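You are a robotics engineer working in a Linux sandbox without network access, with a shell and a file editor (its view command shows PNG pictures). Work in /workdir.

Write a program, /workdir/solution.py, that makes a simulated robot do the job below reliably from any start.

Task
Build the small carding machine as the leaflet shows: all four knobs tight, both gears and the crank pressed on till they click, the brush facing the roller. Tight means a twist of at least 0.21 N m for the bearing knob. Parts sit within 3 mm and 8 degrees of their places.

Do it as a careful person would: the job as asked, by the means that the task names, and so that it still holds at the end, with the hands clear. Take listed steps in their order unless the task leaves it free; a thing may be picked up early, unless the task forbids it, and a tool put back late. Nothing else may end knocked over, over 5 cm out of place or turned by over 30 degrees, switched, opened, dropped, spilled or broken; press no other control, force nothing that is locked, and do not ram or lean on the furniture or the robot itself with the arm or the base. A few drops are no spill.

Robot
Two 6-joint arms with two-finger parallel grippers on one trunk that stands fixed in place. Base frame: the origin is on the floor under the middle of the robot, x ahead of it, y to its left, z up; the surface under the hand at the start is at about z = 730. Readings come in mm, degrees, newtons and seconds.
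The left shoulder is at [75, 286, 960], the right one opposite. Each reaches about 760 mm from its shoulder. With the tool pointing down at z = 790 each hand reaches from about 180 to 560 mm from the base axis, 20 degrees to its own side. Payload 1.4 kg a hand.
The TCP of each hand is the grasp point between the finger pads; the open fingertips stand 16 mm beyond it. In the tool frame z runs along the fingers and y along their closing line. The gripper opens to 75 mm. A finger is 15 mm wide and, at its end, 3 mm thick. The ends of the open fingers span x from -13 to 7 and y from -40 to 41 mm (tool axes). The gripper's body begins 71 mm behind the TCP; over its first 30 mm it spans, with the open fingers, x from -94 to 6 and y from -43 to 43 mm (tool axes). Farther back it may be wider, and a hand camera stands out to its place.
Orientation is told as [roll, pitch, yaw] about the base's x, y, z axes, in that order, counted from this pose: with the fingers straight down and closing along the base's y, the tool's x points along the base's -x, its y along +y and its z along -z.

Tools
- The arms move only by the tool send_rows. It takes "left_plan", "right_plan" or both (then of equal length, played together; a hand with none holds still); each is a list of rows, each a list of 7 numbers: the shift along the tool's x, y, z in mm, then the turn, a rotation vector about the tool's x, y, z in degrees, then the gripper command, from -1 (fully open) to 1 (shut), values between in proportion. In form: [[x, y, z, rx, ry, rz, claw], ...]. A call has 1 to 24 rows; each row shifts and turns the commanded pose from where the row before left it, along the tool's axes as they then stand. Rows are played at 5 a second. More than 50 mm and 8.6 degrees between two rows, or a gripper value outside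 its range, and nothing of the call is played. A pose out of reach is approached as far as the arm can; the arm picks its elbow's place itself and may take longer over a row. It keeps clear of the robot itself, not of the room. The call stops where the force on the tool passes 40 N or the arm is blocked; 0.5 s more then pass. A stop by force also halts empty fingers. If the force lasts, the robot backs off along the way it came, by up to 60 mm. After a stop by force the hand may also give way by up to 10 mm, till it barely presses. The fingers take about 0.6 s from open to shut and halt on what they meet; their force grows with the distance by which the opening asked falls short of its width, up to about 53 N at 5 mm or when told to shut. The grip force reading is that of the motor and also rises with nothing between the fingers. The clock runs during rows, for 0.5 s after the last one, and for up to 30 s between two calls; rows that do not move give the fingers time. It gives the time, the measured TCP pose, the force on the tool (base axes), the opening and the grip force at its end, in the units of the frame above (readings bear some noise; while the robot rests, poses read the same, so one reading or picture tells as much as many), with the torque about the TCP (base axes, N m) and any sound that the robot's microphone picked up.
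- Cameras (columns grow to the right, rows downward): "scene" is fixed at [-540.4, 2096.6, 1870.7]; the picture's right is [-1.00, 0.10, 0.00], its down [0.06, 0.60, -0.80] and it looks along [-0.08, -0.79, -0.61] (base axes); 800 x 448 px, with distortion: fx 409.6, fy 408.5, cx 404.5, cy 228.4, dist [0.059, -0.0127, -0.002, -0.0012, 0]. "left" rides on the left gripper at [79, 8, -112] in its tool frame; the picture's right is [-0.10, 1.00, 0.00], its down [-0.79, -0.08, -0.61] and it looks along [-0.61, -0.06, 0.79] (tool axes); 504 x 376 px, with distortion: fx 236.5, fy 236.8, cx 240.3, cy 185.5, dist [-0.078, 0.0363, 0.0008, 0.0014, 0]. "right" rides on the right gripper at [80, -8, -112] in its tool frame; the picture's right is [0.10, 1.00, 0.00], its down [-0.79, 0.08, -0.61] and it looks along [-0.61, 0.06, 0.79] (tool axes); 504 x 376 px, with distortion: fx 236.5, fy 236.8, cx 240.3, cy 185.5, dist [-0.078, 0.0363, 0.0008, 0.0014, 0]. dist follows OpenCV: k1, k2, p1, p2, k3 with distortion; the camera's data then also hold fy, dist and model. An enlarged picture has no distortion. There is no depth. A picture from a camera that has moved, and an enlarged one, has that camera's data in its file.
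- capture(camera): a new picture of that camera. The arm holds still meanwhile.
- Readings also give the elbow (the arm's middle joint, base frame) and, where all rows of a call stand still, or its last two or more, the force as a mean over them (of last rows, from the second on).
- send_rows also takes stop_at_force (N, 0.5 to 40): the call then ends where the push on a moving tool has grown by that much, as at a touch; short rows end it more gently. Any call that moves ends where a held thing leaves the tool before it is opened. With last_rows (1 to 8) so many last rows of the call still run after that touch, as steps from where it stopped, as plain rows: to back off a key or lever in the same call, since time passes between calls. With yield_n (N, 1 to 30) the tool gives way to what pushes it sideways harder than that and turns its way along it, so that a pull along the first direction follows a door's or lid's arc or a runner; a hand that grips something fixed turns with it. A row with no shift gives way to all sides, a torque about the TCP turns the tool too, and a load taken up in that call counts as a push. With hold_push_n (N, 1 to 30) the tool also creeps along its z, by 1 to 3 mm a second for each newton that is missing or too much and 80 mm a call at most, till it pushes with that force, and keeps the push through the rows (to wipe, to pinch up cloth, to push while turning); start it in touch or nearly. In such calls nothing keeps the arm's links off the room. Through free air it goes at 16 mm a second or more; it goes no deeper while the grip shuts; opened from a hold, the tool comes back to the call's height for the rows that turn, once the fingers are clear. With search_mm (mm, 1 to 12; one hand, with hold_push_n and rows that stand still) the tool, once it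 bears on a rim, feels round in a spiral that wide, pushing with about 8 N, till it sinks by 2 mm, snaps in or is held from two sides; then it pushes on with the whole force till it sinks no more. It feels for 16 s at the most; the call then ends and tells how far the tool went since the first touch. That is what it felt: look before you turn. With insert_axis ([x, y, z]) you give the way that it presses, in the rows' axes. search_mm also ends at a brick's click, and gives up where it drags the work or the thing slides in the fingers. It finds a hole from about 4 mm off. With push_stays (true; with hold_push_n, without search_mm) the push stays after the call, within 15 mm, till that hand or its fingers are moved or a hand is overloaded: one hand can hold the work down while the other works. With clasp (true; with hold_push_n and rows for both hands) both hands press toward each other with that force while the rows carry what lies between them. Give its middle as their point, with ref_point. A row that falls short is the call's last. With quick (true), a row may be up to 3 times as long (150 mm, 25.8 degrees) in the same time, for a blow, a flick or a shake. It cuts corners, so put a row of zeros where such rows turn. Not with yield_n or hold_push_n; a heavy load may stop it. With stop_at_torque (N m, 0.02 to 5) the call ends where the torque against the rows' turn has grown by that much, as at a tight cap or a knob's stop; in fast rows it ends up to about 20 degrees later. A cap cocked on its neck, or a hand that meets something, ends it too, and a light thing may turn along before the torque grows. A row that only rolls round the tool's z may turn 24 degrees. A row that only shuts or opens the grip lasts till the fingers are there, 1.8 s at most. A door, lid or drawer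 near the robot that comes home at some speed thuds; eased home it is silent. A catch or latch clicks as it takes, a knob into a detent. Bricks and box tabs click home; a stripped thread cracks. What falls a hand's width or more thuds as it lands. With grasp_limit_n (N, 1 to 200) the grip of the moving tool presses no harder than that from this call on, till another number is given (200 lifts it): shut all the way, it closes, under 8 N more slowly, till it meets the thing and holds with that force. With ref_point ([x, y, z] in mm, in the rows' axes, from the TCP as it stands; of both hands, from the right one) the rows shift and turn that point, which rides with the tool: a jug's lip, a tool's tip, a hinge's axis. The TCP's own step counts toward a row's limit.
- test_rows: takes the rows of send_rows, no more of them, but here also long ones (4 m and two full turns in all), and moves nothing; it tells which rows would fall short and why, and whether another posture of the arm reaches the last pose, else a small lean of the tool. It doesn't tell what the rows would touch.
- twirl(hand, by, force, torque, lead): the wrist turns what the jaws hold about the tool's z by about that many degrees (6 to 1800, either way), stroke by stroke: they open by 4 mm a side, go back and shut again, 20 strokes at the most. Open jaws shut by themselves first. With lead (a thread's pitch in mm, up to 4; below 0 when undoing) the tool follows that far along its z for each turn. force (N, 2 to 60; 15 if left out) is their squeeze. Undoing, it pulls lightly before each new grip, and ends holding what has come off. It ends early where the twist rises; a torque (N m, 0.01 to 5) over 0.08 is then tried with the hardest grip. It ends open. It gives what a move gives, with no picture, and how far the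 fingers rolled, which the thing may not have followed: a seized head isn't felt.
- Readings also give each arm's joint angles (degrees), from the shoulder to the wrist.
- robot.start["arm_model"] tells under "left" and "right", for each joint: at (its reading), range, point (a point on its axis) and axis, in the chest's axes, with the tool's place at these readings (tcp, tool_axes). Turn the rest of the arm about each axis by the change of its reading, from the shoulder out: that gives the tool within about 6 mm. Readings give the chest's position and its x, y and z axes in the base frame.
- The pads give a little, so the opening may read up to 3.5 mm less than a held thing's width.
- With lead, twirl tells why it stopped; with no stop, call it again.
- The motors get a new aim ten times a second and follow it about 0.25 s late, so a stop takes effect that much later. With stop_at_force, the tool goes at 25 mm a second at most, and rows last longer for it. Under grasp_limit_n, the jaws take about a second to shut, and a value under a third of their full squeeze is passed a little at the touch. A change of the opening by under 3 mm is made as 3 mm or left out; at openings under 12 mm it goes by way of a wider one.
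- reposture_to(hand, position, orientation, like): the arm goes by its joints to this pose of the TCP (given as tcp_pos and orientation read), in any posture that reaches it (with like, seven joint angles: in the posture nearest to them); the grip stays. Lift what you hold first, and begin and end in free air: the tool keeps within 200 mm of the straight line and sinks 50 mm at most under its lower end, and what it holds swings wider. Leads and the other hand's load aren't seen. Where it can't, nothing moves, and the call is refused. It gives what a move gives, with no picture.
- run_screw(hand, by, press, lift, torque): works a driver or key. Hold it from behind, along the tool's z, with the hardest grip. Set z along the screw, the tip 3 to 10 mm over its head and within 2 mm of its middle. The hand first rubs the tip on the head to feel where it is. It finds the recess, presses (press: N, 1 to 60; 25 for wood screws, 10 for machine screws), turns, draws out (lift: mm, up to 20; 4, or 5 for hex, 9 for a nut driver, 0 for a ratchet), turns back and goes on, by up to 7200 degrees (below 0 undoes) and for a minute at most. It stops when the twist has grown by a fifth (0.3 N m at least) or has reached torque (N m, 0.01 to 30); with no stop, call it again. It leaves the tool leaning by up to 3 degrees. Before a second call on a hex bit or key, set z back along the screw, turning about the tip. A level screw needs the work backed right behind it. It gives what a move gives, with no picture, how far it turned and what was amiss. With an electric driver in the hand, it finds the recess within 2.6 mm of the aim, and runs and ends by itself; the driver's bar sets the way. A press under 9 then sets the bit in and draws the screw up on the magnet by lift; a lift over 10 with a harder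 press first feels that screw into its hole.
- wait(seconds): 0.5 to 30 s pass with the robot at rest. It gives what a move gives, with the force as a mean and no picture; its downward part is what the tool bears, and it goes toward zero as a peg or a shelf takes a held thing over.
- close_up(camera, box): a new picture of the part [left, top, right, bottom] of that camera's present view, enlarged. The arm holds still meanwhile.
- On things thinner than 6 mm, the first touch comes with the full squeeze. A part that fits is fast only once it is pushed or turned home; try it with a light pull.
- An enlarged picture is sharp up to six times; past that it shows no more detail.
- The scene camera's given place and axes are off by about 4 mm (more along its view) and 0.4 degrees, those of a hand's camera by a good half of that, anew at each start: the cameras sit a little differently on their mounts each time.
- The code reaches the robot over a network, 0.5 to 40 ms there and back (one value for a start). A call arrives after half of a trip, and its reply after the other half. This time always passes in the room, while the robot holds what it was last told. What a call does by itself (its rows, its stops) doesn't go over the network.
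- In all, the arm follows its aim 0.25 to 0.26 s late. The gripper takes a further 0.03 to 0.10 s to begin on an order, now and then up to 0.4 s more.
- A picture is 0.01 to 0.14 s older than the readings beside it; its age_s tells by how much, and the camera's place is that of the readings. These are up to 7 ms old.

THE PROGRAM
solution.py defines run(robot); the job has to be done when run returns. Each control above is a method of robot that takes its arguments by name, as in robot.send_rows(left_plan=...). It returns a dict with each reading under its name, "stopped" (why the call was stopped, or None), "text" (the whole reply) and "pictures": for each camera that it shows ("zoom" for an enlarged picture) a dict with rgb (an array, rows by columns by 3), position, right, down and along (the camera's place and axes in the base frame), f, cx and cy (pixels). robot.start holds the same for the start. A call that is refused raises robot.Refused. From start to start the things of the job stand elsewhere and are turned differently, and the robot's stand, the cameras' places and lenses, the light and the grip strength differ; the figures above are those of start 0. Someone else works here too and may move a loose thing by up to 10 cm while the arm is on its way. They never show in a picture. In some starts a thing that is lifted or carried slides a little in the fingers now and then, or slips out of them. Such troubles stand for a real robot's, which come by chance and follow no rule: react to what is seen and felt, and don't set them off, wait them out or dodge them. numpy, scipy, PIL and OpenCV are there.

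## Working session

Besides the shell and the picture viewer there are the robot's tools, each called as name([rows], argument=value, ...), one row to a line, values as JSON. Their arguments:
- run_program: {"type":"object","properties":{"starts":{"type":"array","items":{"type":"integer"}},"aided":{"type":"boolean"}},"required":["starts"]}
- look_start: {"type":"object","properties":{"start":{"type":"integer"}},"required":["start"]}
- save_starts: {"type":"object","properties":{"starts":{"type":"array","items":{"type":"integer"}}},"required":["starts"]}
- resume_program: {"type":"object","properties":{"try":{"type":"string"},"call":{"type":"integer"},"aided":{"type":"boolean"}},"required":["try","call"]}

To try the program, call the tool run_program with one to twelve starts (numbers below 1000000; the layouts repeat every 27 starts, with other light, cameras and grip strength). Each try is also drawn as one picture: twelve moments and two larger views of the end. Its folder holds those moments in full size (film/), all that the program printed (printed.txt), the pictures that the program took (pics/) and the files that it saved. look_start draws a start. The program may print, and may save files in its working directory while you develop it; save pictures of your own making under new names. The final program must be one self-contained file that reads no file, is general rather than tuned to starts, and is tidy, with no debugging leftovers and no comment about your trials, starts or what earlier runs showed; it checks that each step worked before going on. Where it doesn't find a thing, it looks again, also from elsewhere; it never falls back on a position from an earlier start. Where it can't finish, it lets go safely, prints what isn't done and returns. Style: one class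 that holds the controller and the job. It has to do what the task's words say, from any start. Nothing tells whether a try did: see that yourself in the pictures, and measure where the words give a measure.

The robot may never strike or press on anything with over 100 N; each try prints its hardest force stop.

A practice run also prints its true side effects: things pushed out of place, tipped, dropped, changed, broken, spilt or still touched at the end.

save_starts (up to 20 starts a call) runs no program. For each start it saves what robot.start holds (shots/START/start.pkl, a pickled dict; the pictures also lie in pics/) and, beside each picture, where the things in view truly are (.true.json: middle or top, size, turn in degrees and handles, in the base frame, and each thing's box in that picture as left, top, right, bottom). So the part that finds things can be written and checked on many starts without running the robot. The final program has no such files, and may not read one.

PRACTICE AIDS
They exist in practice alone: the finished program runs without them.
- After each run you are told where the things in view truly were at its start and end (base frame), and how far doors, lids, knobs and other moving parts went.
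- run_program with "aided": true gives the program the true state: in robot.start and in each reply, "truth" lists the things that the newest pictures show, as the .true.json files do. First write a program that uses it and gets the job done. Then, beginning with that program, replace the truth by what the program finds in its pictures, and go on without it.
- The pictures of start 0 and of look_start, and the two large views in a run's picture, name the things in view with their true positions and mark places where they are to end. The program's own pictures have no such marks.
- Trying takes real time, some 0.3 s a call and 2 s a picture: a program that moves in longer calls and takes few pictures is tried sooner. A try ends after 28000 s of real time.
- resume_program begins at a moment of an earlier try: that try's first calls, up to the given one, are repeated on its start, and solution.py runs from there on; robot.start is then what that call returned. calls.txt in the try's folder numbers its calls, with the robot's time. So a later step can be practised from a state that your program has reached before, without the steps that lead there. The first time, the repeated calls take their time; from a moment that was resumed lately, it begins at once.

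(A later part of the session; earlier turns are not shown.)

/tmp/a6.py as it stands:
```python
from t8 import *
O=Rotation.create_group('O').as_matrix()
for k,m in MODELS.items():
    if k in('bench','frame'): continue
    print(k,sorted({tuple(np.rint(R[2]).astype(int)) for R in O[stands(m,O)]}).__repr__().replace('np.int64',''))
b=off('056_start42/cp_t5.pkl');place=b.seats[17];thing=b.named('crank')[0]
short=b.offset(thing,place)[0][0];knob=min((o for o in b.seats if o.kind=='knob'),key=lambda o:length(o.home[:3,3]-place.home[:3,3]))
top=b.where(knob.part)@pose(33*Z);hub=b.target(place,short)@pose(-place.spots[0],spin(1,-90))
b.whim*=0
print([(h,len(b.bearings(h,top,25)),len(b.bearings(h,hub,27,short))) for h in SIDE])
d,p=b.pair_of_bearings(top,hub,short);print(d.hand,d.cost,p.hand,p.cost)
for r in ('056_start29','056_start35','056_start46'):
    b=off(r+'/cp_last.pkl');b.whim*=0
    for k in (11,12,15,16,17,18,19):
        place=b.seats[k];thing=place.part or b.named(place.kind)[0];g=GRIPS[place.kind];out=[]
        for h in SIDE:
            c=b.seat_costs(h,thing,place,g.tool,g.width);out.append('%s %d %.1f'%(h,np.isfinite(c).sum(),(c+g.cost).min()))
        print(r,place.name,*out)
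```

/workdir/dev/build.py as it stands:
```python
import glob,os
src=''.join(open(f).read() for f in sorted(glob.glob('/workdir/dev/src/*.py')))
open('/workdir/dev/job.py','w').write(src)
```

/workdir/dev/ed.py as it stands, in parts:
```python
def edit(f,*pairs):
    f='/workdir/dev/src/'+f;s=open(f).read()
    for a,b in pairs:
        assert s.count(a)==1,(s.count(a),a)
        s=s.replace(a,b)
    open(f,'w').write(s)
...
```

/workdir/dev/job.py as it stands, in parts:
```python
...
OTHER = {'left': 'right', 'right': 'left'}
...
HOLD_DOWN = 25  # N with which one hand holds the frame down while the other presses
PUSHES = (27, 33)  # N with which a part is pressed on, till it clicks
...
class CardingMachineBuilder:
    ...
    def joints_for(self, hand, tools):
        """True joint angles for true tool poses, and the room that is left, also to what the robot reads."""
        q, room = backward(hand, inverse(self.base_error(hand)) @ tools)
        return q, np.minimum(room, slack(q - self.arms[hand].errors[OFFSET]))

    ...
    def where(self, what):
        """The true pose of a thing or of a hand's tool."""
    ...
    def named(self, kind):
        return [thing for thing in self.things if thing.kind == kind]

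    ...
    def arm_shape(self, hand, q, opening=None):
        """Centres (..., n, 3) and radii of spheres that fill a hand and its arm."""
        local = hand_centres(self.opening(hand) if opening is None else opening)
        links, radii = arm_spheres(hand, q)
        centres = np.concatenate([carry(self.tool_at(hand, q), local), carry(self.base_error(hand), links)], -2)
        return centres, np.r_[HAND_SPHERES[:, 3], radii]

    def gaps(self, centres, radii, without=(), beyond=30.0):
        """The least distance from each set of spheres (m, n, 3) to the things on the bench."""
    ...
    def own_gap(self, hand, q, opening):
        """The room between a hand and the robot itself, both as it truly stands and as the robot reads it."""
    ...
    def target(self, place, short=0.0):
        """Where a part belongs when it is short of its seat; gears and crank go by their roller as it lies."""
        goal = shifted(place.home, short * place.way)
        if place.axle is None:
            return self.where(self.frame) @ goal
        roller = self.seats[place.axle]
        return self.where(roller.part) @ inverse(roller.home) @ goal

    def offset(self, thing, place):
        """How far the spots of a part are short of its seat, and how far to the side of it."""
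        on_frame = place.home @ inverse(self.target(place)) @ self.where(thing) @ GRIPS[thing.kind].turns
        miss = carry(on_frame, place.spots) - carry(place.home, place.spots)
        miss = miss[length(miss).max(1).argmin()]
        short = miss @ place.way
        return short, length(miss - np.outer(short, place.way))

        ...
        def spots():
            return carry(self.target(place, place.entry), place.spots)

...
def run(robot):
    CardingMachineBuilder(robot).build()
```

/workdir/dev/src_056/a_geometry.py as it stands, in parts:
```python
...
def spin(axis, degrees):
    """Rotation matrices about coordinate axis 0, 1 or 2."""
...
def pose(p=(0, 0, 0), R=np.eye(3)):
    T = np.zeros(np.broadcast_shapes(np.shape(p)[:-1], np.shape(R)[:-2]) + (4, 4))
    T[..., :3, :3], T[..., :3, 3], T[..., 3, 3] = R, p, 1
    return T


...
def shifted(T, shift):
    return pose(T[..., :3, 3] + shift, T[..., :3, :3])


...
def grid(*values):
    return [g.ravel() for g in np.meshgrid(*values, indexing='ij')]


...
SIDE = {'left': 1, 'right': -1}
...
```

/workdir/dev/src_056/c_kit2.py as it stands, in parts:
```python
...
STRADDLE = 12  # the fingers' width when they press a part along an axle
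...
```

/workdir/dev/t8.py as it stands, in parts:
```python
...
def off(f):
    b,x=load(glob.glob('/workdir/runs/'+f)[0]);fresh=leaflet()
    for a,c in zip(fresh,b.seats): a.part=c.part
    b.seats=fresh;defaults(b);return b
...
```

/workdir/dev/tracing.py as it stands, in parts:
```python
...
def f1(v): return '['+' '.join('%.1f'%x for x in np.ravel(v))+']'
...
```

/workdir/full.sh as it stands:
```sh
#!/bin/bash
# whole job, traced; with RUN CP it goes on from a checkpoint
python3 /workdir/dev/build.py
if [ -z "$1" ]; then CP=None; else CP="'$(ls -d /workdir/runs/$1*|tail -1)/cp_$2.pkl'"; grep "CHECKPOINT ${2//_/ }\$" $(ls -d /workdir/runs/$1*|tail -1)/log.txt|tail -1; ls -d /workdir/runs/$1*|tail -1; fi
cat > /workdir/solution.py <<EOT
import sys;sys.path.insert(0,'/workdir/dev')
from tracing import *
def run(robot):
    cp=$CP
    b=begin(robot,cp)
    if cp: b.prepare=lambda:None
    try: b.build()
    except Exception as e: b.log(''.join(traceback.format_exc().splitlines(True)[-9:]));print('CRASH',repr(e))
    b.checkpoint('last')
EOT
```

```bash
cd /workdir; cat dev/src/i_tpress.py; cat dev/src/h_planning.py
```

```text
    # ------------------------------------------------------------ pressing

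    def bearings(self, hand, face, force, run=0.0):
        """Tool poses on a face (z outward) whose fingertips bear on it either side of its middle, with their costs.

        The face gives way by run.
        """
        around, tilt = grid(np.arange(0, 360, 15), np.arange(-45, 46, 15))
        tips = np.c_[-6 * np.sign(tilt), 0 * tilt, 16 + 0 * tilt]
        tools = pose(R=spin(2, around) @ spin(1, 180 + tilt)) @ pose(-tips)
        near, way, widths = face @ pose(7 * Z) @ tools, face[:3, 2], np.full(len(tools), STRADDLE - SPARE)
        loose = [t for t in self.things if t.parent is self.frame and not any(t is place.part for place in self.seats)]
        costs = np.maximum(self.hold_costs(hand, near, widths, 7 * way, ()),
                           self.hold_costs(hand, shifted(near, -(run + 3) * way), widths, 10 * way, loose))
        options = []
        for k in np.flatnonzero(np.isfinite(costs)):
            q = self.joints_for(hand, near[k])[0]
            effort = self.effort(hand, -force * way, face[:3, 3], q)
            room = slack(self.as_read(hand, q) + effort)
            if room > 3:
                shapes = self.arm_shape(hand, q, STRADDLE), self.read_shape(hand, q, STRADDLE, effort)
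                cost = costs[k] + np.abs(effort).max() / 1.5 + 40 / room
                options.append(SimpleNamespace(hand=hand, tool=tools[k], tip=tips[k], cost=cost, shapes=shapes))
        return sorted(options, key=lambda option: option.cost)[:30]

    def pair_of_bearings(self, top, hub, run):
        """The best way for one hand to bear down on the face top while the other pushes on the face hub."""
        options = []
        for hand in SIDE:
            for down, push in itertools.product(self.bearings(hand, top, HOLD_DOWN), self.bearings(OTHER[hand], hub, PUSHES[0], run)):
                true, seeming = (self.arms_gap(a[0][None], a[1], *b)[0] for a, b in zip(down.shapes, push.shapes))
                if true > 28:
                    options.append((down.cost + push.cost + max(25 - seeming, 0) / 2, down, push))
        if not options:
            raise Trouble('there is no room for both hands to press')
        return min(options, key=lambda option: option[0])[1:]

    def bear(self, bearing, face, newtons):
        """The poses to command for a hand to push on a face, with one force for each row."""
        q = self.joints_for(bearing.hand, face @ bearing.tool)[0]
        efforts = np.outer(newtons, self.effort(bearing.hand, -face[:3, 2], face[:3, 3]))
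        return forward(bearing.hand, self.aim_for(bearing.hand, q) + efforts)[0]

    def press(self, thing, place):
        """Push a part along its axle till it clicks, while the other hand holds the frame down by the nearest knob."""
        short = self.offset(thing, place)[0][0]
        knob = min((other for other in self.seats if other.kind == 'knob'),
                   key=lambda other: length(other.home[:3, 3] - place.home[:3, 3]))

        def top():
            return self.where(knob.part) @ pose(33 * Z)

        def hub(out=short):
            return self.target(place, out) @ pose(-place.spots[0], spin(1, -90))

        down, push = self.pair_of_bearings(top(), hub(), short)
        self.rest(push.hand)
        for bearing, face in ((down, top), (push, hub)):
            self.ready(bearing.hand, STRADDLE)
            self.go_to(bearing.hand, self.joints_for(bearing.hand, face() @ pose(14 * Z) @ bearing.tool)[0])
            self.absorb(self.views_of(thing, [bearing.hand]))
        for bearing, face in ((down, top), (push, hub)):
            self.settle(bearing.hand, face() @ bearing.tool, [bearing.tip], 1.2, face()[:3, 2], (6, 3))
        try:
            for force in PUSHES:
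                self.glide(push.hand, hub(2) @ push.tool, 3)
                holding = np.interp(range(24), (-1, 5, 17, 23), (0, HOLD_DOWN, HOLD_DOWN, 0))
                pushing = np.interp(range(24), (4, 11, 12, 19), (0, force, force, 0))
                self.send({down.hand: self.bear(down, top(), holding), push.hand: self.bear(push, hub(2), pushing)})
                if self.clicked:
                    return
            raise Trouble(f'the {place.name} does not click')
        finally:
            for bearing, face in ((push, hub), (down, top)):
                self.ease(bearing.hand, face() @ pose(14 * Z) @ bearing.tool)
            self.loosen(self.frame, BUDGE)

    # ------------------------------------------------------------ choosing grips

    def hold_costs(self, hand, tools, widths, way, without, grace=0):
        """What it costs to stand at each tool pose, to back off from it, and to draw the part out along way.

        With grace, that many millimetres less of room will do.
        """
        stages = np.stack([tools, tools @ pose(-BACK_OFF * Z), shifted(tools, way / 2), shifted(tools, way)])
        q, room = self.joints_for(hand, stages)
        room, costs = room.min(0) + grace, np.full(len(tools), np.inf)
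        body = carry(tools, [[-44, 0, -110]])[:, 0]
        left = np.flatnonzero((room > 9) & (body[:, 2] > self.where(self.bench)[2, 3] + 25))
        gap = np.full(len(tools), np.inf)
        for stage in q:
            if len(left):
                found = self.clearance(hand, stage[left], widths[left] + SPARE, without, beyond=9) + grace
                gap[left] = np.minimum(gap[left], found)
                left = left[found > 0.5]
        if len(left):
            sight = carry(tools[left], np.linspace(self.arms[hand].mount[:3, 3], 10 * Z, 12)[:-2])
            hidden = self.gaps(sight, 0.0, without) < 2
            hidden |= distance(TRUNK, sight.reshape(-1, 3)).reshape(len(left), -1).min(1) < 15
            costs[left] = strain(room[left]) + 4 * np.exp(-gap[left] / 2.5) + 1.5 * (1 + tools[left, 2, 2]) + 6 * hidden
            costs[left] += self.dislike(tools[left])
        return costs

    def dislike(self, tools):
        """A cost of tool poses that changes with each attempt, so that a choice that failed is not made again."""
        return length(self.whim) + unit(tools[..., :3, 2] + 0.7 * tools[..., :3, 0]) @ self.whim

    def way_out(self, thing):
        """The shift that frees a part from its seat or from what stands round it."""
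        T, frame = self.where(thing), self.where(self.frame)
        for place in (place for place in self.seats if place.kind == thing.kind):
            short, aside = self.offset(thing, place)
            if short.min() < place.entry and aside.max() < 4:
                return frame[:3, :3] @ place.way * (place.entry - short.min() + place.hover)
        rises = np.arange(15, 80, 10)
        free = self.gaps(carry(shifted(T, np.outer(rises, Z)), thing.model.cloud), 0.0, [thing]) > 8
        return rises[free.argmax()] * Z

    def target(self, place, short=0.0):
        """Where a part belongs when it is short of its seat; gears and crank go by their roller as it lies."""
        goal = shifted(place.home, short * place.way)
        if place.axle is None:
            return self.where(self.frame) @ goal
        roller = self.seats[place.axle]
        return self.where(roller.part) @ inverse(roller.home) @ goal

    def offset(self, thing, place):
        """How far the spots of a part are short of its seat, and how far to the side of it."""
        on_frame = place.home @ inverse(self.target(place)) @ self.where(thing) @ GRIPS[thing.kind].turns
        miss = carry(on_frame, place.spots) - carry(place.home, place.spots)
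        miss = miss[length(miss).max(1).argmin()]
        short = miss @ place.way
        return short, length(miss - np.outer(short, place.way))

    def seat_costs(self, hand, thing, place, tools, widths, grace=0):
        """What it costs to bring a part to its seat with each of the grips."""
        way = self.where(self.frame)[:3, :3] @ place.way * (place.entry - place.rest + place.hover)
        return self.hold_costs(hand, self.target(place, place.rest) @ tools, widths, way, [thing], grace)

    def end_costs(self, thing, place):
        """For each hand and grip, the cost at the seat of the best grip of that family."""
        grips, costs = GRIPS[thing.kind], {}
        for hand in SIDE:
            each = self.seat_costs(hand, thing, place, grips.tool, grips.width)
            costs[hand] = np.tile(each.reshape(len(grips.turns), -1).min(0), len(grips.turns))
        return costs

    def lean_costs(self, hand, thing, tools, widths, leans, without=()):
        """Costs (lean, grip) of taking a part up from where it lies."""
        tools, way = self.where(thing) @ tools, self.way_out(thing)
        return np.array([self.hold_costs(hand, askew(tools, lean), widths + abs(lean) / 3, way, [thing, *without]) + abs(lean) / 2
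                         for lean in leans])

    def start_costs(self, thing, without=()):
        """For each hand and grip, the cost of taking a part up; askew, if there is no good square grip."""
        grips = GRIPS[thing.kind]
        for leans in (LEANS[:1], LEANS):
            costs = {hand: self.lean_costs(hand, thing, grips.tool, grips.width, leans, without).min(0) for hand in SIDE}
            if min((grips.cost + cost).min() for cost in costs.values()) < 10:
                break
        return costs

    def meeting_poses(self, thing, count):
        """Poses in the free air between the arms at which a part might change hands."""
        places = self.random.uniform([260, -110, 890], [420, 110, 1000], (count, 3))
        return pose(places, Rotation.random(count, self.random).as_matrix()) @ pose(-thing.model.centre)

    def meeting_costs(self, hand, poses, tools):
        """Costs (pose, grip) of holding a part in the air with each of the grips."""
        held = poses[:, None] @ tools
        q, room = self.joints_for(hand, held @ pose(-BACK_OFF * Z))
        room = np.minimum(room, self.joints_for(hand, held)[1])
        crossing, folding = SIDE[hand] * held[..., 1, 2], np.maximum(q[..., 2] - 145, 0) / 3
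        fit = (room > 15) & (held[..., 2, 2] < 0.35) & (crossing < 0.3)
        return np.where(fit, strain(np.maximum(room, 15)) + crossing + folding + 1, np.inf)

    @staticmethod
    def hands_apart(tools, widths, other_tools, other_widths):
        """The room between two hands on one part, open or shut, for each pair of grips."""
        tips = HAND_SPHERES[:, 3] < 7
        radii = HAND_SPHERES[:, 3] + 0.06 * (14 - HAND_SPHERES[:, 2])
        radii = np.r_[radii, radii[tips]]
        own, others = (carry(T, np.concatenate([hand_centres(w + SPARE), hand_centres(w - 2)[:, tips]], 1))
                       for T, w in ((tools, widths), (other_tools, other_widths)))
        nearest = ((cdist(centres, others.reshape(-1, 3)) - radii[:, None]).min(0) for centres in own)
        return np.array([(gaps.reshape(len(others), -1) - radii).min(1) for gaps in nearest])

    def plan(self, thing, starts, ends):
        """The cheapest run of holds (hand, tool pose on the part, width) that brings a part to its seat, if any."""
        grips, nodes = GRIPS[thing.kind], {}
        for hand in SIDE:
            noise = self.random.uniform(0, 3, len(grips.cost))
            ranks = [np.argsort(grips.cost + cost + noise)[:count]
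                     for cost, count in ((starts[hand], 45), (ends[hand], 60), (noise, 45))]
            chosen = np.unique(np.concatenate(ranks + [[(grips.cost + starts[hand] + ends[hand]).argmin()]]))
            nodes[hand] = SimpleNamespace(tool=grips.tool[chosen], width=grips.width[chosen], cost=grips.cost[chosen],
                                          start=starts[hand][chosen], end=ends[hand][chosen])
        if isinstance(thing.parent, str):
            own, width = nodes[thing.parent], self.arms[thing.parent].width
            own.tool[0], own.width[0], own.cost[0], own.start[0] = inverse(thing.local), width, 0, 0
            own.end[0] = ends['held']
        runs = {hand: [(cost, [(hand, k)]) for k, cost in enumerate(n.cost + n.start)] for hand, n in nodes.items()}
        best, links = (TOO_COSTLY, []), None
        for handovers in range(3):
            done = [(cost + end, run) for hand in SIDE for (cost, run), end in zip(runs[hand], nodes[hand].end)]
            best = min([best] + done, key=lambda item: item[0])
            if best[0] < (handovers + 1) * (HANDOVER + 4) or handovers == 2:
                break
            links = links or self.links(thing, nodes)
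            totals = {hand: np.array([cost for cost, _ in runs[OTHER[hand]]])[:, None] + links[hand] for hand in SIDE}
            runs = {hand: [(totals[hand][i, k] + nodes[hand].cost[k], runs[OTHER[hand]][i][1] + [(hand, k)])
                           for k, i in enumerate(totals[hand].argmin(0))] for hand in SIDE}
        return [SimpleNamespace(hand=hand, tool=nodes[hand].tool[k], width=nodes[hand].width[k], cost=best[0])
                for hand, k in best[1]]

    def links(self, thing, nodes):
        """For each taking hand, the cost (giver's grip, taker's grip) of a handover."""
        left, right, poses = nodes['left'], nodes['right'], self.meeting_poses(thing, 1500)
        effort = np.full((len(left.tool), len(right.tool)), np.inf)
        for a, b in zip(self.meeting_costs('left', poses, left.tool), self.meeting_costs('right', poses, right.tool)):
            effort = np.minimum(effort, a[:, None] + b)
        apart = self.hands_apart(left.tool, left.width, right.tool, right.width)
        cost = np.where(apart > 3, HANDOVER + effort + 12 * np.exp(-np.abs(apart) / 3), np.inf)
        return {'right': cost, 'left': cost.T}
```

```bash
cd /workdir; cat dev/src/g_motion.py; cat dev/t8.py
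```

```text
    # ------------------------------------------------------------ keeping clear

    def arm_shape(self, hand, q, opening=None):
        """Centres (..., n, 3) and radii of spheres that fill a hand and its arm."""
        local = hand_centres(self.opening(hand) if opening is None else opening)
        links, radii = arm_spheres(hand, q)
        centres = np.concatenate([carry(self.tool_at(hand, q), local), carry(self.base_error(hand), links)], -2)
        return centres, np.r_[HAND_SPHERES[:, 3], radii]

    def gaps(self, centres, radii, without=(), beyond=30.0):
        """The least distance from each set of spheres (m, n, 3) to the things on the bench."""
        points, radii = centres.reshape(-1, 3), np.broadcast_to(radii, centres.shape[:-1]).ravel()
        gap = np.full(len(points), beyond)
        for thing in self.things:
            if thing.lost or any(thing is t for t in without):
                continue
            model = thing.model
            local = carry(inverse(self.where(thing)), points)
            near = (np.abs(local - model.centre) - model.extent).max(1) < radii + beyond
            for size in (radii <= 13, radii > 13):
                chosen = np.flatnonzero(near & size)
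                if len(chosen):
                    found = distance(model, local[chosen], beyond + radii[chosen].max()) - radii[chosen]
                    gap[chosen] = np.minimum(gap[chosen], found)
        return gap.reshape(centres.shape[:-1]).min(-1)

    @staticmethod
    def arms_gap(centres, radii, other_centres, other_radii):
        """The least distance from each set of spheres (m, n, 3) to one other set."""
        gap = (cdist(centres.reshape(-1, 3), other_centres) - other_radii).min(1, initial=np.inf)
        return (gap.reshape(centres.shape[:-1]) - radii).min(-1)

    def read_shape(self, hand, q, opening=None, effort=0.0):
        """Like arm_shape, but where the robot takes the arm to be, which is what it guards itself by."""
        q = self.as_read(hand, q) + effort
        links, radii = arm_spheres(hand, q)
        centres = carry(forward(hand, q)[0], hand_centres(self.opening(hand) if opening is None else opening))
        return np.concatenate([centres, links], -2), np.r_[HAND_SPHERES[:, 3], radii]

    def own_gap(self, hand, q, opening):
        """The room between a hand and the robot itself, both as it truly stands and as the robot reads it."""
        both = np.array([q, self.as_read(hand, q)])
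        links, radii = arm_spheres(hand, both)
        bulk = HAND_SPHERES[:, 3] > 9
        centres = np.concatenate([carry(forward(hand, both)[0], hand_centres(opening)[..., bulk, :]), links[..., :1, :]], -2)
        sizes = np.r_[HAND_SPHERES[bulk, 3], radii[0]]
        trunk = distance(TRUNK, centres.reshape(-1, 3)).reshape(centres.shape[:-1]) - sizes
        upper_arm = length(centres[0, :, -21:-1, None] - links[0, :, None, -3:]) - sizes[-21:-1, None] - radii[-3:]
        return np.minimum(trunk.min((0, 2)), upper_arm.min((1, 2)))

    def clearance(self, hand, q, opening=None, without=(), with_load=False, mind_other=False, beyond=30.0):
        """The room left round an arm at each of the joint angles q (m, 6)."""
        load, opening = self.arms[hand].load, self.opening(hand) if opening is None else opening
        centres, radii = self.arm_shape(hand, q, opening)
        gap = self.own_gap(hand, q, opening)
        if load and with_load:
            cloud = carry(self.tool_at(hand, q) @ load.local, load.model.cloud)
            gap = np.minimum(gap, distance(TRUNK, cloud.reshape(-1, 3)).reshape(len(q), -1).min(1))
            centres, radii = np.concatenate([centres, cloud], 1), np.pad(radii, (0, cloud.shape[1]))
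        skipped = [*without, load] + ([] if mind_other else [self.arms[OTHER[hand]].load])
        gap = np.minimum(gap, self.gaps(centres, radii, skipped, beyond))
        if mind_other:
            other = self.arm_shape(OTHER[hand], self.joints(OTHER[hand]))
            near = (length(other[0][:, None] - centres.reshape(-1, 3)[::7]).min(1) < 170) & (other[1] > 4)
            gap = np.minimum(gap, self.arms_gap(centres, radii, other[0][near], other[1][near]) - 10)
        return gap

    def lead_out(self, hand, q):
        """The nearest joint angles, a straight move up or back from q, that leave arm and load good room."""
        T, steps = self.tool_at(hand, q), np.arange(0, 130, 8.0)
        ways = unit(np.array([Z, -T[:3, 2], Z - T[:3, 2], -X, Z - X, Z + Y, Z - Y]))
        lines, room = self.joints_for(hand, shifted(T, steps[:, None] * ways[:, None]))
        gap = self.clearance(hand, lines.reshape(-1, 6), with_load=True, mind_other=True, beyond=25).reshape(room.shape)
        narrowest = np.minimum.accumulate(np.where((room > 2) | (steps == 0), gap, -np.inf), 1)
        merit = np.where(narrowest > min(gap[0, 0] - 0.7, 9), np.minimum(gap, 24) - 0.04 * steps, -np.inf)
        return lines.reshape(-1, 6)[merit.argmax()]

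    def route(self, hand, start, goal, margin):
        """Joint angles to pass on the way to goal, such that arm and load keep a margin; None if there are none."""
        ends = forward(hand, [start, goal])[0]
        end_gaps = self.clearance(hand, np.array([start, goal]), with_load=True, mind_other=True)
        stops = [start, goal, self.rest_joints(hand)]
        for T, rise, back in itertools.product(ends, (35, 80, 140, 210), (0, 0.6, 1.5)):
            inward = unit((SHOULDER * [1, SIDE[hand], 1] - T[:3, 3]) * [1, 1, 0])
            q, room = backward(hand, shifted(T, rise * (Z + back * inward)))
            stops += [q] if room > 2 else []
        for T, back in itertools.product(ends, (40, 90)):
            q, room = backward(hand, T @ pose(-back * Z))
            stops += [q] if room > 2 else []
        for share in self.random.uniform(size=20):
            q = start + share * (goal - start) + self.random.normal(size=6) * 18 - [0, 20, 0, 0, 0, 0]
            stops += [q] if backward(hand, forward(hand, q)[0])[1] > 10 and q[2] > 25 else []
        stops = np.array(stops)
        roomy = self.clearance(hand, stops, with_load=True, mind_other=True) > margin
        vias = [k for k in range(2, len(stops)) if roomy[k]]
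        cost = length((stops[:, None] - stops) * [1.5, 1.5, 1.2, 0.8, 0.8, 0.5]) + 8
        ways = [(0, *via, 1) for count in (0, 1, 2) for via in itertools.permutations(vias, count)]
        ways += [(0, a, 2, b, 1) for a, b in itertools.permutations(vias[1:], 2) if roomy[2]]
        ways.sort(key=lambda way: cost[way[:-1], way[1:]].sum())
        free = {}

        def passable(a, b):
            if (a, b) not in free:
                q = np.linspace(stops[a], stops[b], int(cost[a, b] / 2.5) + 2)
                tools = forward(hand, q)[0]
                need = np.full(len(q), margin)
                for end, gap in zip(ends, end_gaps):
                    need = np.minimum(need, gap - 1 + 0.15 * length(tools[:, :3, 3] - end[:3, 3]))
                free[a, b] = (self.clearance(hand, q, with_load=True, mind_other=True, beyond=margin + 1) > need).all()
            return free[a, b]

        for way in ways:
            legs = list(zip(way, way[1:]))
            if len(free) < 150 and all(free.get(leg, True) for leg in legs) and all(passable(*leg) for leg in legs):
                return stops[list(way)]
        return None

    @staticmethod
    def rest_joints(hand):
        return backward(hand, pose([270, SIDE[hand] * 320, 1010], spin(1, -15) @ DOWN))[0]

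    # ------------------------------------------------------------ moving

    def as_read(self, hand, q):
        """The joint readings at which the arm truly stands at q."""
        return q - self.joint_error(hand, q - self.joint_error(hand, q))

    def effort(self, hand, force, point, q=None):
        """By how much the soft joints must be aimed beyond where they stand to exert a force at a point."""
        _, points, axes = forward(hand, self.joints(hand) if q is None else q)
        return (np.cross(point[..., None, :] - points, force) * axes).sum(-1) / 1000 * (1 / STIFFNESS + USUAL_FLEX)

    def burden(self, hand, q):
        """The effort that bears the weight of the hand's load."""
        load = self.arms[hand].load
        return self.effort(hand, WEIGHTS[load.kind] * Z, (self.tool_at(hand, q) @ load.local)[..., :3, 3], q) if load else 0.0

    def aim_for(self, hand, q):
        """The joint angles to command for the arm to truly stand at q."""
        return self.as_read(hand, q) + self.burden(hand, q) + self.arms[hand].sag

    def aimed(self, hand):
        """The true pose that the tool would have if nothing held it back."""
        q = backward(hand, self.arms[hand].aim)[0] - self.arms[hand].sag
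        q = q + self.joint_error(hand, q)
        return self.tool_at(hand, q - self.burden(hand, q))

    @staticmethod
    def in_rows(poses, pace):
        """The poses after the first, with more put in where a step is too long for one row."""
        rows = []
        for start, change in zip(poses, difference(np.array(poses[:-1]), np.array(poses[1:]))):
            count = int(max(length(change[:3]) / 48, length(change[3:]) / 8.3) / pace) + 1
            rows.append(nudged(start, np.outer(np.arange(1, count + 1) / count, change)))
        return np.concatenate(rows)

    def send(self, runs, **options):
        """Command a run of poses for each hand in runs, all in one call. Gives why it was stopped, if it was."""
        for hand, aims in runs.items():
            steps = inverse(np.concatenate([[self.arms[hand].aim], aims[:-1]])) @ aims
            turns = Rotation.from_matrix(steps[:, :3, :3]).as_rotvec(degrees=True)
            rows = np.c_[steps[:, :3, 3], turns, np.full(len(steps), self.arms[hand].claw)]
            options[hand + '_plan'] = rows.round(4).tolist()
        try:
            self.take_reading(self.robot.send_rows(**options))
        except self.robot.Refused as refusal:
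            raise Trouble(f'a move was refused: {refusal}') from refusal
        for hand, aims in runs.items():
            self.arms[hand].aim = self.read_pose(hand) if self.reading['stopped'] else aims[-1]
        return self.reading['stopped']

    def play(self, hand, aims, opening=None, again=True, **options):
        """Set the fingers, then command a run of poses. Gives False where a twist or the arm's reach ended it."""
        arm, asked = self.arms[hand], aims
        if opening is not None:
            arm.claw, aims = float(np.clip(1 - 2 * opening / FULL_OPENING, -1, 1)), [arm.aim, *aims]
        aims = self.in_rows([arm.aim, *aims], 3 if options.get('quick') else 1)
        for first in range(0, len(aims), 24):
            chunk = np.concatenate([[arm.aim], aims[first:first + 24]])
            stopped = self.send({hand: chunk[1:]}, **options)
            if stopped:
                if again and not first and re.search('row 1 .*blocked', stopped):
                    return self.play(hand, asked, opening, False, **options)
                if 'torque grew' not in stopped:
                    raise Trouble(stopped.split(';')[0])
                return False
            short = re.search(r'out of reach.*?row (\d+).*?short by ([\d.]+) mm and ([\d.]+) deg', self.reading['text'])
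            if short:
                row = int(short[1])
                back = difference(chunk[row], chunk[row - 1])
                sizes = length(back.reshape(2, 3))
                share = sizes @ [float(short[2]), float(short[3])] / max(sizes @ sizes, 1e-9)
                arm.aim = nudged(chunk[row], min(share, 1) * back)
                return False
        return True

    def follow(self, hand, stops, pace):
        """Go through true joint angles in straight joint moves, easing in and out.

        A stop leaves the robot's own aim only roughly known, so it is set right by where the arm comes to rest.
        """
        arm, expected = self.arms[hand], forward(hand, self.as_read(hand, stops[-1]))[0]
        arm.sag = np.zeros(6)
        stops = [backward(hand, arm.aim)[0]] + [self.aim_for(hand, q) for q in stops]
        q = np.concatenate([np.linspace(a, b, 40, endpoint=False) for a, b in zip(stops, stops[1:])] + [stops[-1:]])
        tools = forward(hand, q)[0]
        steps = difference(tools[:-1], tools[1:])
        effort = np.maximum.reduce([length(steps[:, :3]) / 36, length(steps[:, 3:]) / 7.5,
                                    np.abs(np.diff(q, axis=0)).max(1) / 8]) / pace
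        done = np.r_[0, np.cumsum(effort + 1e-9)]
        speeds = np.ones(int(done[-1]) + 3)
        speeds[[0, -2, -1]] = 0.5, 0.5, 0.2
        marks = np.cumsum(speeds) / speeds.sum() * done[-1]
        if not self.play(hand, forward(hand, np.array([np.interp(marks, done, joint) for joint in q.T]).T)[0]):
            return False
        miss = difference(expected, self.read_pose(hand))
        arm.aim = nudged(arm.aim, np.interp(length(miss * [1, 1, 1, 4, 4, 4]), (6, 14), (0.12, 0.9)) * miss)
        return True

    def travel(self, hand, goal):
        """Like go_to, but the other arm makes room if it has to."""
        alone, together = (self.clearance(hand, goal[None], with_load=True, mind_other=minded)[0] for minded in (False, True))
        if together < min(alone, 25) and not self.arms[OTHER[hand]].load:
            self.rest(OTHER[hand])
        try:
            self.go_to(hand, goal)
        except Trouble:
            if self.reading['stopped'] or self.arms[OTHER[hand]].load:
                raise
            self.rest(OTHER[hand])
            self.go_to(hand, goal)

    def go_to(self, hand, goal):
        """Go to true joint angles by a clear way, with a straight run where start or end is tight."""
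        start = self.joints(hand)
        ends = self.lead_out(hand, start), self.lead_out(hand, goal)
        for margin, pace in ((22, 1), (11, 0.4)):
            stops = self.route(hand, *ends, margin)
            if stops is not None:
                break
        else:
            raise Trouble(f'there is no clear way for the {hand} arm')
        arrived = np.abs(stops[0] - start).max() < 0.3 or self.glide(hand, self.tool_at(hand, stops[0]), 14)
        arrived = arrived and self.follow(hand, stops[1:], pace)
        arrived = arrived and (np.abs(stops[-1] - goal).max() < 0.3 or self.glide(hand, self.tool_at(hand, goal), 10))
        if not arrived:
            raise Trouble(f'the {hand} arm was stopped on its way')

    def rest(self, hand):
        if np.abs(self.joints(hand) - self.rest_joints(hand)).max() > 4:
            self.go_to(hand, self.rest_joints(hand))

    def trace(self, hand, tools, efforts=0.0, **options):
        """Lead the tool through true poses that lie close together; efforts are added to the joints' aims."""
        q = self.aim_for(hand, self.joints_for(hand, tools)[0]) + efforts
        if q[-1, 2] < 20:
            raise Trouble(f'the {hand} arm would be stretched too far')
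        return self.play(hand, forward(hand, q)[0], **options)

    def glide(self, hand, goal, step=8.0, **options):
        """Move the tool along a straight line."""
        start = self.aimed(hand)
        change = difference(start, goal)
        count = int(max(length(change[:3]), 2 * length(change[3:])) / step) + 1
        return self.trace(hand, nudged(start, np.outer(np.arange(1, count + 1) / count, change)), **options)

    def ease(self, hand, goal):
        """Take the aim straight through the joints to a pose near the tool, which lets any push fade."""
        start = backward(hand, self.arms[hand].aim)[0]
        end = self.aim_for(hand, self.joints_for(hand, goal)[0])
        count = int(np.abs(end - start).max() / 2) + 2
        self.play(hand, forward(hand, np.linspace(start, end, count + 1)[1:])[0])

    def settle(self, hand, goal, spots, tolerance, way=Z, lead=()):
        """Correct the aim till spots that ride on the tool stand within tolerance; along way counts less.

        With lead, the tool first creeps in from those distances along way, so that no joint has to turn back.
        """
        arm, sag, excess = self.arms[hand], self.arms[hand].sag, 1
        for short in [*lead] + [0] * (7 - len(lead) // 2):
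            aim = shifted(goal, short * way)
            if length(difference(self.aimed(hand), aim)) > 0.2 and not self.glide(hand, aim):
                raise Trouble(f'the {hand} hand was stopped')
            here = self.where(hand)
            miss = carry(here, spots) - carry(aim, spots)
            excused = (0.75 if lead else 0.6) * np.outer(miss @ way, way)
            if not short and length(miss - excused).max() < tolerance:
                return
            if excess > 1 and length(miss).max() > 4:
                arm.sag = sag
                self.ease(hand, here)
                raise Trouble(f'the {hand} hand is held back')
            wanted, reached = self.joints_for(hand, np.array([shifted(aim, excused.mean(0) * bool(lead)), here]))[0]
            arm.sag = arm.sag + 0.75 * (wanted - reached)
            pull = difference(*forward(hand, [reached, reached + arm.sag])[0])
            excess = max(1, np.abs(arm.sag).max() / 7, length(pull * [1, 1, 1, 3, 3, 3]) / 17)
            arm.sag /= excess

    def fingers(self, hand, opening):
        self.play(hand, [], opening)

    def ready(self, hand, opening):
        """Set the empty fingers for their next task, once they are clear of what they last stood round."""
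        start = self.joints(hand)
        clear = self.lead_out(hand, start)
        if np.abs(clear - start).max() > 0.3:
            self.glide(hand, self.tool_at(hand, clear), 14)
        before = self.opening(hand)
        self.fingers(hand, opening)
        if self.opening(hand) > opening + 5:
            self.fingers(hand, before)
            raise Trouble(f'something is between the fingers of the {hand} hand')

    def snap(self, hand, points=None, least=90):
        """A view from a hand's camera, enlarged to just hold the given points."""
        lens = self.arms[hand].lens
        size = np.array(lens['rgb'].shape[1::-1])
        low, high = np.zeros(2), size
        if points is not None:
            seen = carry(inverse(self.camera(hand)), points)
            pixels = lens['f'] * seen[:, :2] / np.maximum(seen[:, 2:], 20) + [lens['cx'], lens['cy']]
            pixels = np.clip(pixels, 0, size)
            half = size / 2 * np.clip(((np.ptp(pixels, axis=0) + 24) / size).max(), least / size[0], 1)
            middle = np.clip((pixels.min(0) + pixels.max(0)) / 2, half, size - half)
            low, high = middle - half, middle + half
        picture = self.robot.close_up(camera=hand, box=[int(round(v)) for v in (*low, *high)])['pictures']['zoom']
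        if self.bench.lost:
            self.balance(hand, picture)
        return self.prepare_view(hand, picture)

    def viewpoints(self, hand, points, ranges, through=(), unlike=(), faces=Z):
        """Joint angles from which the hand's camera sees the points, the best first.

        The things in through hide nothing. Lines of sight like those in unlike are avoided, and so are
        those that graze a plane with the normal faces.
        """
        arm, target = self.arms[hand], points.mean(0)
        away, bearing, slant, roll = grid(ranges, np.arange(0, 360, 20), (12, 27, 42, 57, 72), (-60, -30, 0, 30, 60))
        R = spin(2, bearing) @ spin(1, -slant) @ DOWN @ spin(2, roll) @ spin(1, 17)
        sight = R @ spin(1, -17) @ Z
        q, room = self.joints_for(hand, pose(target - away[:, None] * sight - R @ arm.mount[:3, 3], R))
        cameras = self.tool_at(hand, q) @ arm.mount
        seen = carry(inverse(cameras), points)
        across, down = seen[..., 0] / seen[..., 2], seen[..., 1] / seen[..., 2]
        framed = (np.abs(across) < 1) & (down > -0.77) & (down < -0.12)
        cost = away / 250 + slant / 90 + length(q - self.joints(hand)) / 120
        cost += 5 * np.exp(-(sight @ faces / 0.35) ** 2)
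        for earlier in unlike:
            cost += 2 * np.exp(-(length(sight - earlier) / 0.5) ** 2)
        chosen = np.flatnonzero((room > 20) & (cameras[:, 0, 3] > 150))
        chosen = chosen[np.argsort((cost - 4 * framed.mean(1))[chosen])[:150]]
        if len(chosen):
            chosen = chosen[self.clearance(hand, q[chosen], with_load=True, mind_other=True) > 25][:50]
        centres, radii = self.arm_shape(OTHER[hand], self.joints(OTHER[hand]))
        for k in chosen:
            origin = cameras[k, :3, 3]
            rays = points - origin
            along = np.clip((centres - origin) @ rays.T / (rays ** 2).sum(1), 0, 1)
            free = (length(origin + along[..., None] * rays - centres[:, None]) > radii[:, None]).all(0)
            free &= self.first_hits(origin, rays, without=through)[0] > 1 - 3 / length(rays)
            cost[k] -= 5 * (framed[k] & free).mean()
        return q[chosen[np.argsort(cost[chosen])]]

    def look_at(self, hand, points, ranges, through=(), unlike=()):
        """Bring a hand's camera to a good place and take in a view of the points."""
        places = self.viewpoints(hand, points, ranges, through, unlike)
        if len(places) < 20 and not self.arms[OTHER[hand]].load:
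            self.rest(OTHER[hand])
            places = self.viewpoints(hand, points, ranges, through, unlike)
        for q in places[:6]:
            try:
                self.travel(hand, q)
            except Trouble:
                continue
            view = self.snap(hand, points)
            self.absorb([view])
            view.sight = unit(points.mean(0) - self.camera(hand)[:3, 3])
            return self.keep(view)
        raise Trouble(f'the {hand} camera has no place to look from')

from tracing import *
import glob
def off(f):
    b,x=load(glob.glob('/workdir/runs/'+f)[0]);fresh=leaflet()
    for a,c in zip(fresh,b.seats): a.part=c.part
    b.seats=fresh;defaults(b);return b
if __name__=='__main__':
  b=off('044*/cp_crank.pkl')
  for k in (17,18,19):
    place=b.seats[k];thing=b.named(place.kind)[0]
    ends=b.end_costs(thing,place);st=b.start_costs(thing);g=GRIPS[place.kind]
    for h in SIDE: print(place.name,h,np.isfinite(ends[h]).sum(),ends[h].min().round(1),np.isfinite(st[h]).sum())
    for i in range(3):
        r=b.plan(thing,st,ends);print('%.1f'%r[0].cost,*['%s w%.0f at%s z%s'%(h.hand,h.width,f1(h.tool[:3,3]),f1(h.tool[:3,2])) for h in r])
```

```bash
cd /workdir/dev; export PYTHONPATH=/workdir/dev:$PYTHONPATH; cat > /tmp/a7.py <<'E'
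from t8 import *
b=off('056_start42/cp_t5.pkl');place=b.seats[17];thing=b.named('crank')[0]
short=b.offset(thing,place)[0][0];print(b.offset(thing,place))
hub=b.target(place,short)@pose(-place.spots[0],spin(1,-90))
print('frame',f1(b.where(b.frame)[:3,3]),f1(b.where(b.frame)[:3,0]),'hub',f1(hub[:3,3]),f1(hub[:3,2]))
print('crank',np.round(b.where(thing),2)); print('target',np.round(b.target(place,short),2))
around, tilt = grid(np.arange(0, 360, 15), np.arange(-45, 46, 15))
tips = np.c_[-6 * np.sign(tilt), 0 * tilt, 16 + 0 * tilt]
tools = pose(R=spin(2, around) @ spin(1, 180 + tilt)) @ pose(-tips)
near=hub@pose(7*Z)@tools;way=hub[:3,2]
for h in SIDE:
    for nm,T in (('near',near),('deep',shifted(near,-(short+3)*way))):
        q,room=b.joints_for(h,T);ok=np.flatnonzero(room>9)
        print(h,nm,'reach',len(ok))
        if not len(ok): continue
        c,r=b.arm_shape(h,q[ok],STRADDLE)
        print('  own',np.sort(b.own_gap(h,q[ok],STRADDLE))[::-1][:5].round(1))
        for t in b.things:
            g=b.gaps(c,r,[o for o in b.things if o is not t])
            if np.median(g)<10: print('  ',t.kind,'best %.1f'%g.max(),(g>0.5).sum())
E
python3 /tmp/a7.py; grep -n "STRADDLE\|SPARE\|BACK_OFF\|PUSHES\|HOLD_DOWN" src/c_kit2.py src/a_geometry.py; sed -n 1,200p src/j_job.py
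```

```text
(array([6.45]), array([0.81]))
frame [532.9 -30.0 740.3] [1.0 0.0 -0.0] hub [449.7 -72.3 822.1] [-1.0 -0.0 -0.0]
crank [[  0.98   0.     0.19 455.85]
 [ -0.    -1.     0.03 -72.86]
 [  0.19  -0.03  -0.98 821.09]
 [  0.     0.     0.     1.  ]]
target [[  1.     0.01   0.   455.73]
 [  0.01  -1.    -0.   -72.17]
 [  0.     0.    -1.   822.15]
 [  0.     0.     0.     1.  ]]
left near reach 28
  own [46. 46. 46. 46. 46.]
   crank best 7.0 28
left deep reach 30
  own [46. 46. 46. 46. 46.]
   large roller best 5.0 30
   crank best -2.3 0
right near reach 21
  own [46. 46. 46. 46. 46.]
   crank best 7.0 21
right deep reach 21
  own [46. 46. 46. 46. 46.]
   large roller best 5.0 21
   crank best -2.3 0
src/c_kit2.py:4:SPARE = 10  # by so much the fingers stand wider than the part before and after a grip
src/c_kit2.py:5:BACK_OFF = 32  # from so far behind the grip the hand comes in
src/c_kit2.py:11:STRADDLE = 12  # the fingers' width when they press a part along an axle
src/c_kit2.py:12:HOLD_DOWN = 25  # N with which one hand holds the frame down while the other presses
src/c_kit2.py:13:PUSHES = (27, 33)  # N with which a part is pressed on, till it clicks

    # ------------------------------------------------------------ the job

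    def prepare(self):
        """Find the board, turning the arms to other sides if need be, and then the parts on it."""
        swings = [25, 50, 5]
        while not self.find_bench([self.snap(hand) for hand in SIDE]):
            if not swings:
                raise Trouble('the board is not to be seen')
            swing = swings.pop(0)
            for hand in SIDE:
                with contextlib.suppress(Trouble):
                    self.go_to(hand, self.rest_joints(hand) + swing * np.eye(6)[0])
        for kind in LOOSE:
            self.add_thing(kind, self.bench, np.eye(4), np.ones(6))
        for hand in SIDE:
            self.rest(hand)
        self.survey()

    def choose(self, place):
        """The part that is in a hand or on the seat already, or else the one that is most easily brought there."""
        parts = [t for t in self.named(place.kind) if not any(t is other.part for other in self.seats)]
        if any(t.lost for t in parts):
            self.survey()
        parts = [t for t in parts if not t.lost]
        if not parts:
            raise Trouble(f'no {place.kind} is to be seen')
        for thing in sorted(parts, key=lambda t: not isinstance(t.parent, str)):
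            if len(parts) == 1 or isinstance(thing.parent, str) or length(self.offset(thing, place)).max() < 70:
                return thing
        ends, grips = self.end_costs(parts[0], place), GRIPS[place.kind]
        return min(parts, key=lambda t: min((grips.cost + cost + np.minimum(ends[hand], 30)).min()
                                            for hand, cost in self.start_costs(t).items()))

    def mount(self, place):
        """Fill one seat of the leaflet, starting over after each trouble."""
        self.clicked = False
        for attempt in range(TRIES):
            self.whim = 2 * attempt * unit(self.random.normal(size=3))
            try:
                if attempt:
                    self.recover(attempt % 3 == 0)
                return self.fit_part(place)
            except Trouble as trouble:
                print(f'{place.name}: {trouble}')
        raise Trouble(f'the {place.name} could not be fitted')

    def fit_part(self, place):
        for arm in self.arms.values():
            if arm.load and arm.load.kind != place.kind:
                self.put_down(arm.load)
        self.stage(place)
        if place.axle is not None and not any(arm.load for arm in self.arms.values()):
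            self.vacate([(FORECOURT, self.where(self.frame))])
        thing = self.choose(place)
        self.make_sure(thing)
        if not self.is_on(thing, place):
            self.fetch(thing, place)
            self.review(thing, place, self.set_on(thing, place))
            if not self.is_on(thing, place):
                thing.checked = False
                raise Trouble(f'the {place.name} does not sit right')
        if place.kind == 'knob':
            self.screw(thing, place)
        if place.axle is not None and not self.clicked:
            self.press(thing, place)
        self.fasten(thing, place)

    def fasten(self, thing, place):
        """Count a part as mounted: from now on it rides on the frame, on its seat."""
        doubt = [0.9, 0.4, 0.2, 0.1, 0.1, 0.3] if 'roller' in place.kind else [0.4, 0.4, 0.2, 0.3, 0.3, 0.3]
        self.believe(thing, self.frame, inverse(self.where(self.frame)) @ self.target(place), doubt)
        place.part = thing

    def withdraw(self, hand):
        """Take a hand back, letting go of all but its load. A load that has gone is looked for below where it was."""
        arm, thing = self.arms[hand], self.arms[hand].load
        if thing and not self.holds(hand, arm.width):
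            arm.load, thing.lost, thing.checked = None, True, False
            below = self.heights()(thing.model, self.where(thing)[None], np.ones(1, int))[0]
            self.believe(thing, self.bench, inverse(self.where(self.bench)) @ below, np.ones(6))
        if not arm.load and arm.claw == 1:
            self.fingers(hand, self.opening(hand) + SPARE)
        self.rest(hand)

    def recover(self, afresh):
        """After a trouble, get the hands clear and look at what was near them; afresh, a held part is laid down too."""
        tools = np.array([self.where(hand)[:3, 3] for hand in SIDE])
        near = [t for t in self.loose_parts() if distance(t.model, carry(inverse(self.where(t)), tools)).min() < 80]
        for hand in SIDE:
            with contextlib.suppress(Trouble):
                self.withdraw(hand)
        self.find_frame()
        for thing in near:
            thing.checked = False
            self.make_sure(thing)
        for arm in self.arms.values():
            if arm.load and afresh:
                self.put_down(arm.load)

    def check(self):
        """Look the machine over. A seat whose part only rests on it, and has gone, counts as empty again."""
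        self.match(self.find_frame(), self.with_riders(self.frame))
        for place in self.seats:
            thing = place.part
            if place.kind in ('chute', 'pick', 'brush') and thing.mass > 10 and thing.support < 0.4:
                place.part, thing.checked = None, False
                self.make_sure(thing)
                if self.is_on(thing, place):
                    self.fasten(thing, place)

    def clear_away(self):
        """Lay down whatever is still held and take both hands back."""
        for hand, arm in self.arms.items():
            for _ in range(3):
                with contextlib.suppress(Trouble):
                    self.withdraw(hand)
                    if arm.load:
                        self.put_down(arm.load)
                        self.rest(hand)

    def build(self):
        """Work through the leaflet, and tell what came of it."""
        try:
            self.prepare()
            for _ in range(2):
                for place in self.seats:
                    if place.part is None:
                        self.mount(place)
                self.check()
                if all(place.part for place in self.seats):
                    break
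        except Trouble as trouble:
            print(f'Stopped: {trouble}.')
        self.clear_away()
        missing = [place.name for place in self.seats if place.part is None]
        print('Not done: ' + ', '.join(missing) if missing else 'The carding machine is built.')


def run(robot):
    CardingMachineBuilder(robot).build()
```

```bash
cd /workdir/dev; export PYTHONPATH=/workdir/dev:$PYTHONPATH; cat ed.py; grep -n "bearings\|pair_of" -r src tracing.py; cat > /tmp/e1.py <<'E'
from ed import *
edit('i_tpress.py',
("def bearings(self, hand, face, force, run=0.0):","def bearings(self, hand, face, force, run=0.0, moving=()):"),
("        The face gives way by run.\n","        The face gives way by run, and the things in moving go with it.\n"),
("        loose = [t for t in self.things if t.parent is self.frame and not any(t is place.part for place in self.seats)]\n",""),
("10 * way, loose))","10 * way, moving))"),
("def pair_of_bearings(self, top, hub, run):","def pair_of_bearings(self, top, thing, hub, run):"),
("""            for down, push in itertools.product(self.bearings(hand, top, HOLD_DOWN), self.bearings(OTHER[hand], hub, PUSHES[0], run)):
""","""            pushes = self.bearings(OTHER[hand], hub, PUSHES[0], run, [thing])
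            for down, push in itertools.product(self.bearings(hand, top, HOLD_DOWN), pushes):
"""),
("while the other pushes on the face hub.","while the other pushes on the face hub of a thing."),
("self.pair_of_bearings(top(), hub(), short)","self.pair_of_bearings(top(), thing, hub(), short)"),
)
E
python3 /tmp/e1.py; python3 build.py; sed -i 's/b.bearings(h,hub,27,short)/b.bearings(h,hub,27,short,[thing])/; s/pair_of_bearings(top,hub,short)/pair_of_bearings(top,thing,hub,short)/' /tmp/a6.py; grep -n "pair_of\|def press\|def bear" tracing.py; python3 /tmp/a6.py 2>&1 | tail -26
```

```text
def edit(f,*pairs):
    f='/workdir/dev/src/'+f;s=open(f).read()
    for a,b in pairs:
        assert s.count(a)==1,(s.count(a),a)
        s=s.replace(a,b)
    open(f,'w').write(s)
def method(f,name,text):
    """replace a method (or function) by text"""
    import re
    f='/workdir/dev/src/'+f;s=open(f).read()
    m=re.search(r'^( *)(@staticmethod\n *)?def '+name+r'\(',s,re.M);ind=m.group(1)
    e=re.search(r'^(?: {0,%d})(def |@|# -|class |[A-Z_]+ =)'%len(ind),s[m.end():],re.M)
    end=m.end()+e.start() if e else len(s)
    open(f,'w').write(s[:m.start()]+(text.strip('\n')+('\n\n' if ind else '\n\n\n') if text else '')+s[end:])
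src/i_tpress.py:5:    def bearings(self, hand, face, force, run=0.0):
src/i_tpress.py:28:    def pair_of_bearings(self, top, hub, run):
src/i_tpress.py:32:            for down, push in itertools.product(self.bearings(hand, top, HOLD_DOWN), self.bearings(OTHER[hand], hub, PUSHES[0], run)):
src/i_tpress.py:58:        down, push = self.pair_of_bearings(top(), hub(), short)
crank [((-1), (0), (0)), ((0), (-1), (0)), ((0), (1), (0))]
pick [((0), (-1), (0)), ((0), (1), (0)), ((1), (0), (0))]
brush [((-1), (0), (0)), ((0), (1), (0)), ((1), (0), (0))]
[('left', 5, 10), ('right', 30, 12)]
right 7.450982718620342 left 10.04994519606044
056_start29 far left knob left 64 1.1 right 14 7.7
056_start29 far right knob left 3 10.4 right 57 1.1
056_start29 large gear left 33 1.2 right 6 2.7
056_start29 small gear left 34 2.2 right 64 1.3
056_start29 crank left 13 3.0 right 13 2.6
056_start29 pick left 121 1.0 right 3 13.6
056_start29 brush left 0 inf right 2 4.1
056_start35 far left knob left 64 1.0 right 15 4.1
056_start35 far right knob left 2 10.4 right 62 1.0
056_start35 large gear left 32 1.2 right 14 2.5
056_start35 small gear left 18 3.6 right 61 1.4
056_start35 crank left 7 3.3 right 7 3.0
056_start35 pick left 123 1.0 right 8 9.5
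056_start35 brush left 0 inf right 2 4.0
056_start46 far left knob left 112 0.7 right 0 inf
056_start46 far right knob left 52 0.9 right 49 1.2
056_start46 large gear left 123 0.6 right 4 2.9
056_start46 small gear left 36 1.0 right 42 1.3
056_start46 crank left 4 10.8 right 4 4.9
056_start46 pick left 162 0.7 right 0 inf
056_start46 brush left 2 4.0 right 5 4.5
```

```bash
cd /workdir; ./full.sh; cat solution.py; cp -r dev/src dev/src_058
```

```text
import sys;sys.path.insert(0,'/workdir/dev')
from tracing import *
def run(robot):
    cp=None
    b=begin(robot,cp)
    if cp: b.prepare=lambda:None
    try: b.build()
    except Exception as e: b.log(''.join(traceback.format_exc().splitlines(True)[-9:]));print('CRASH',repr(e))
    b.checkpoint('last')
```

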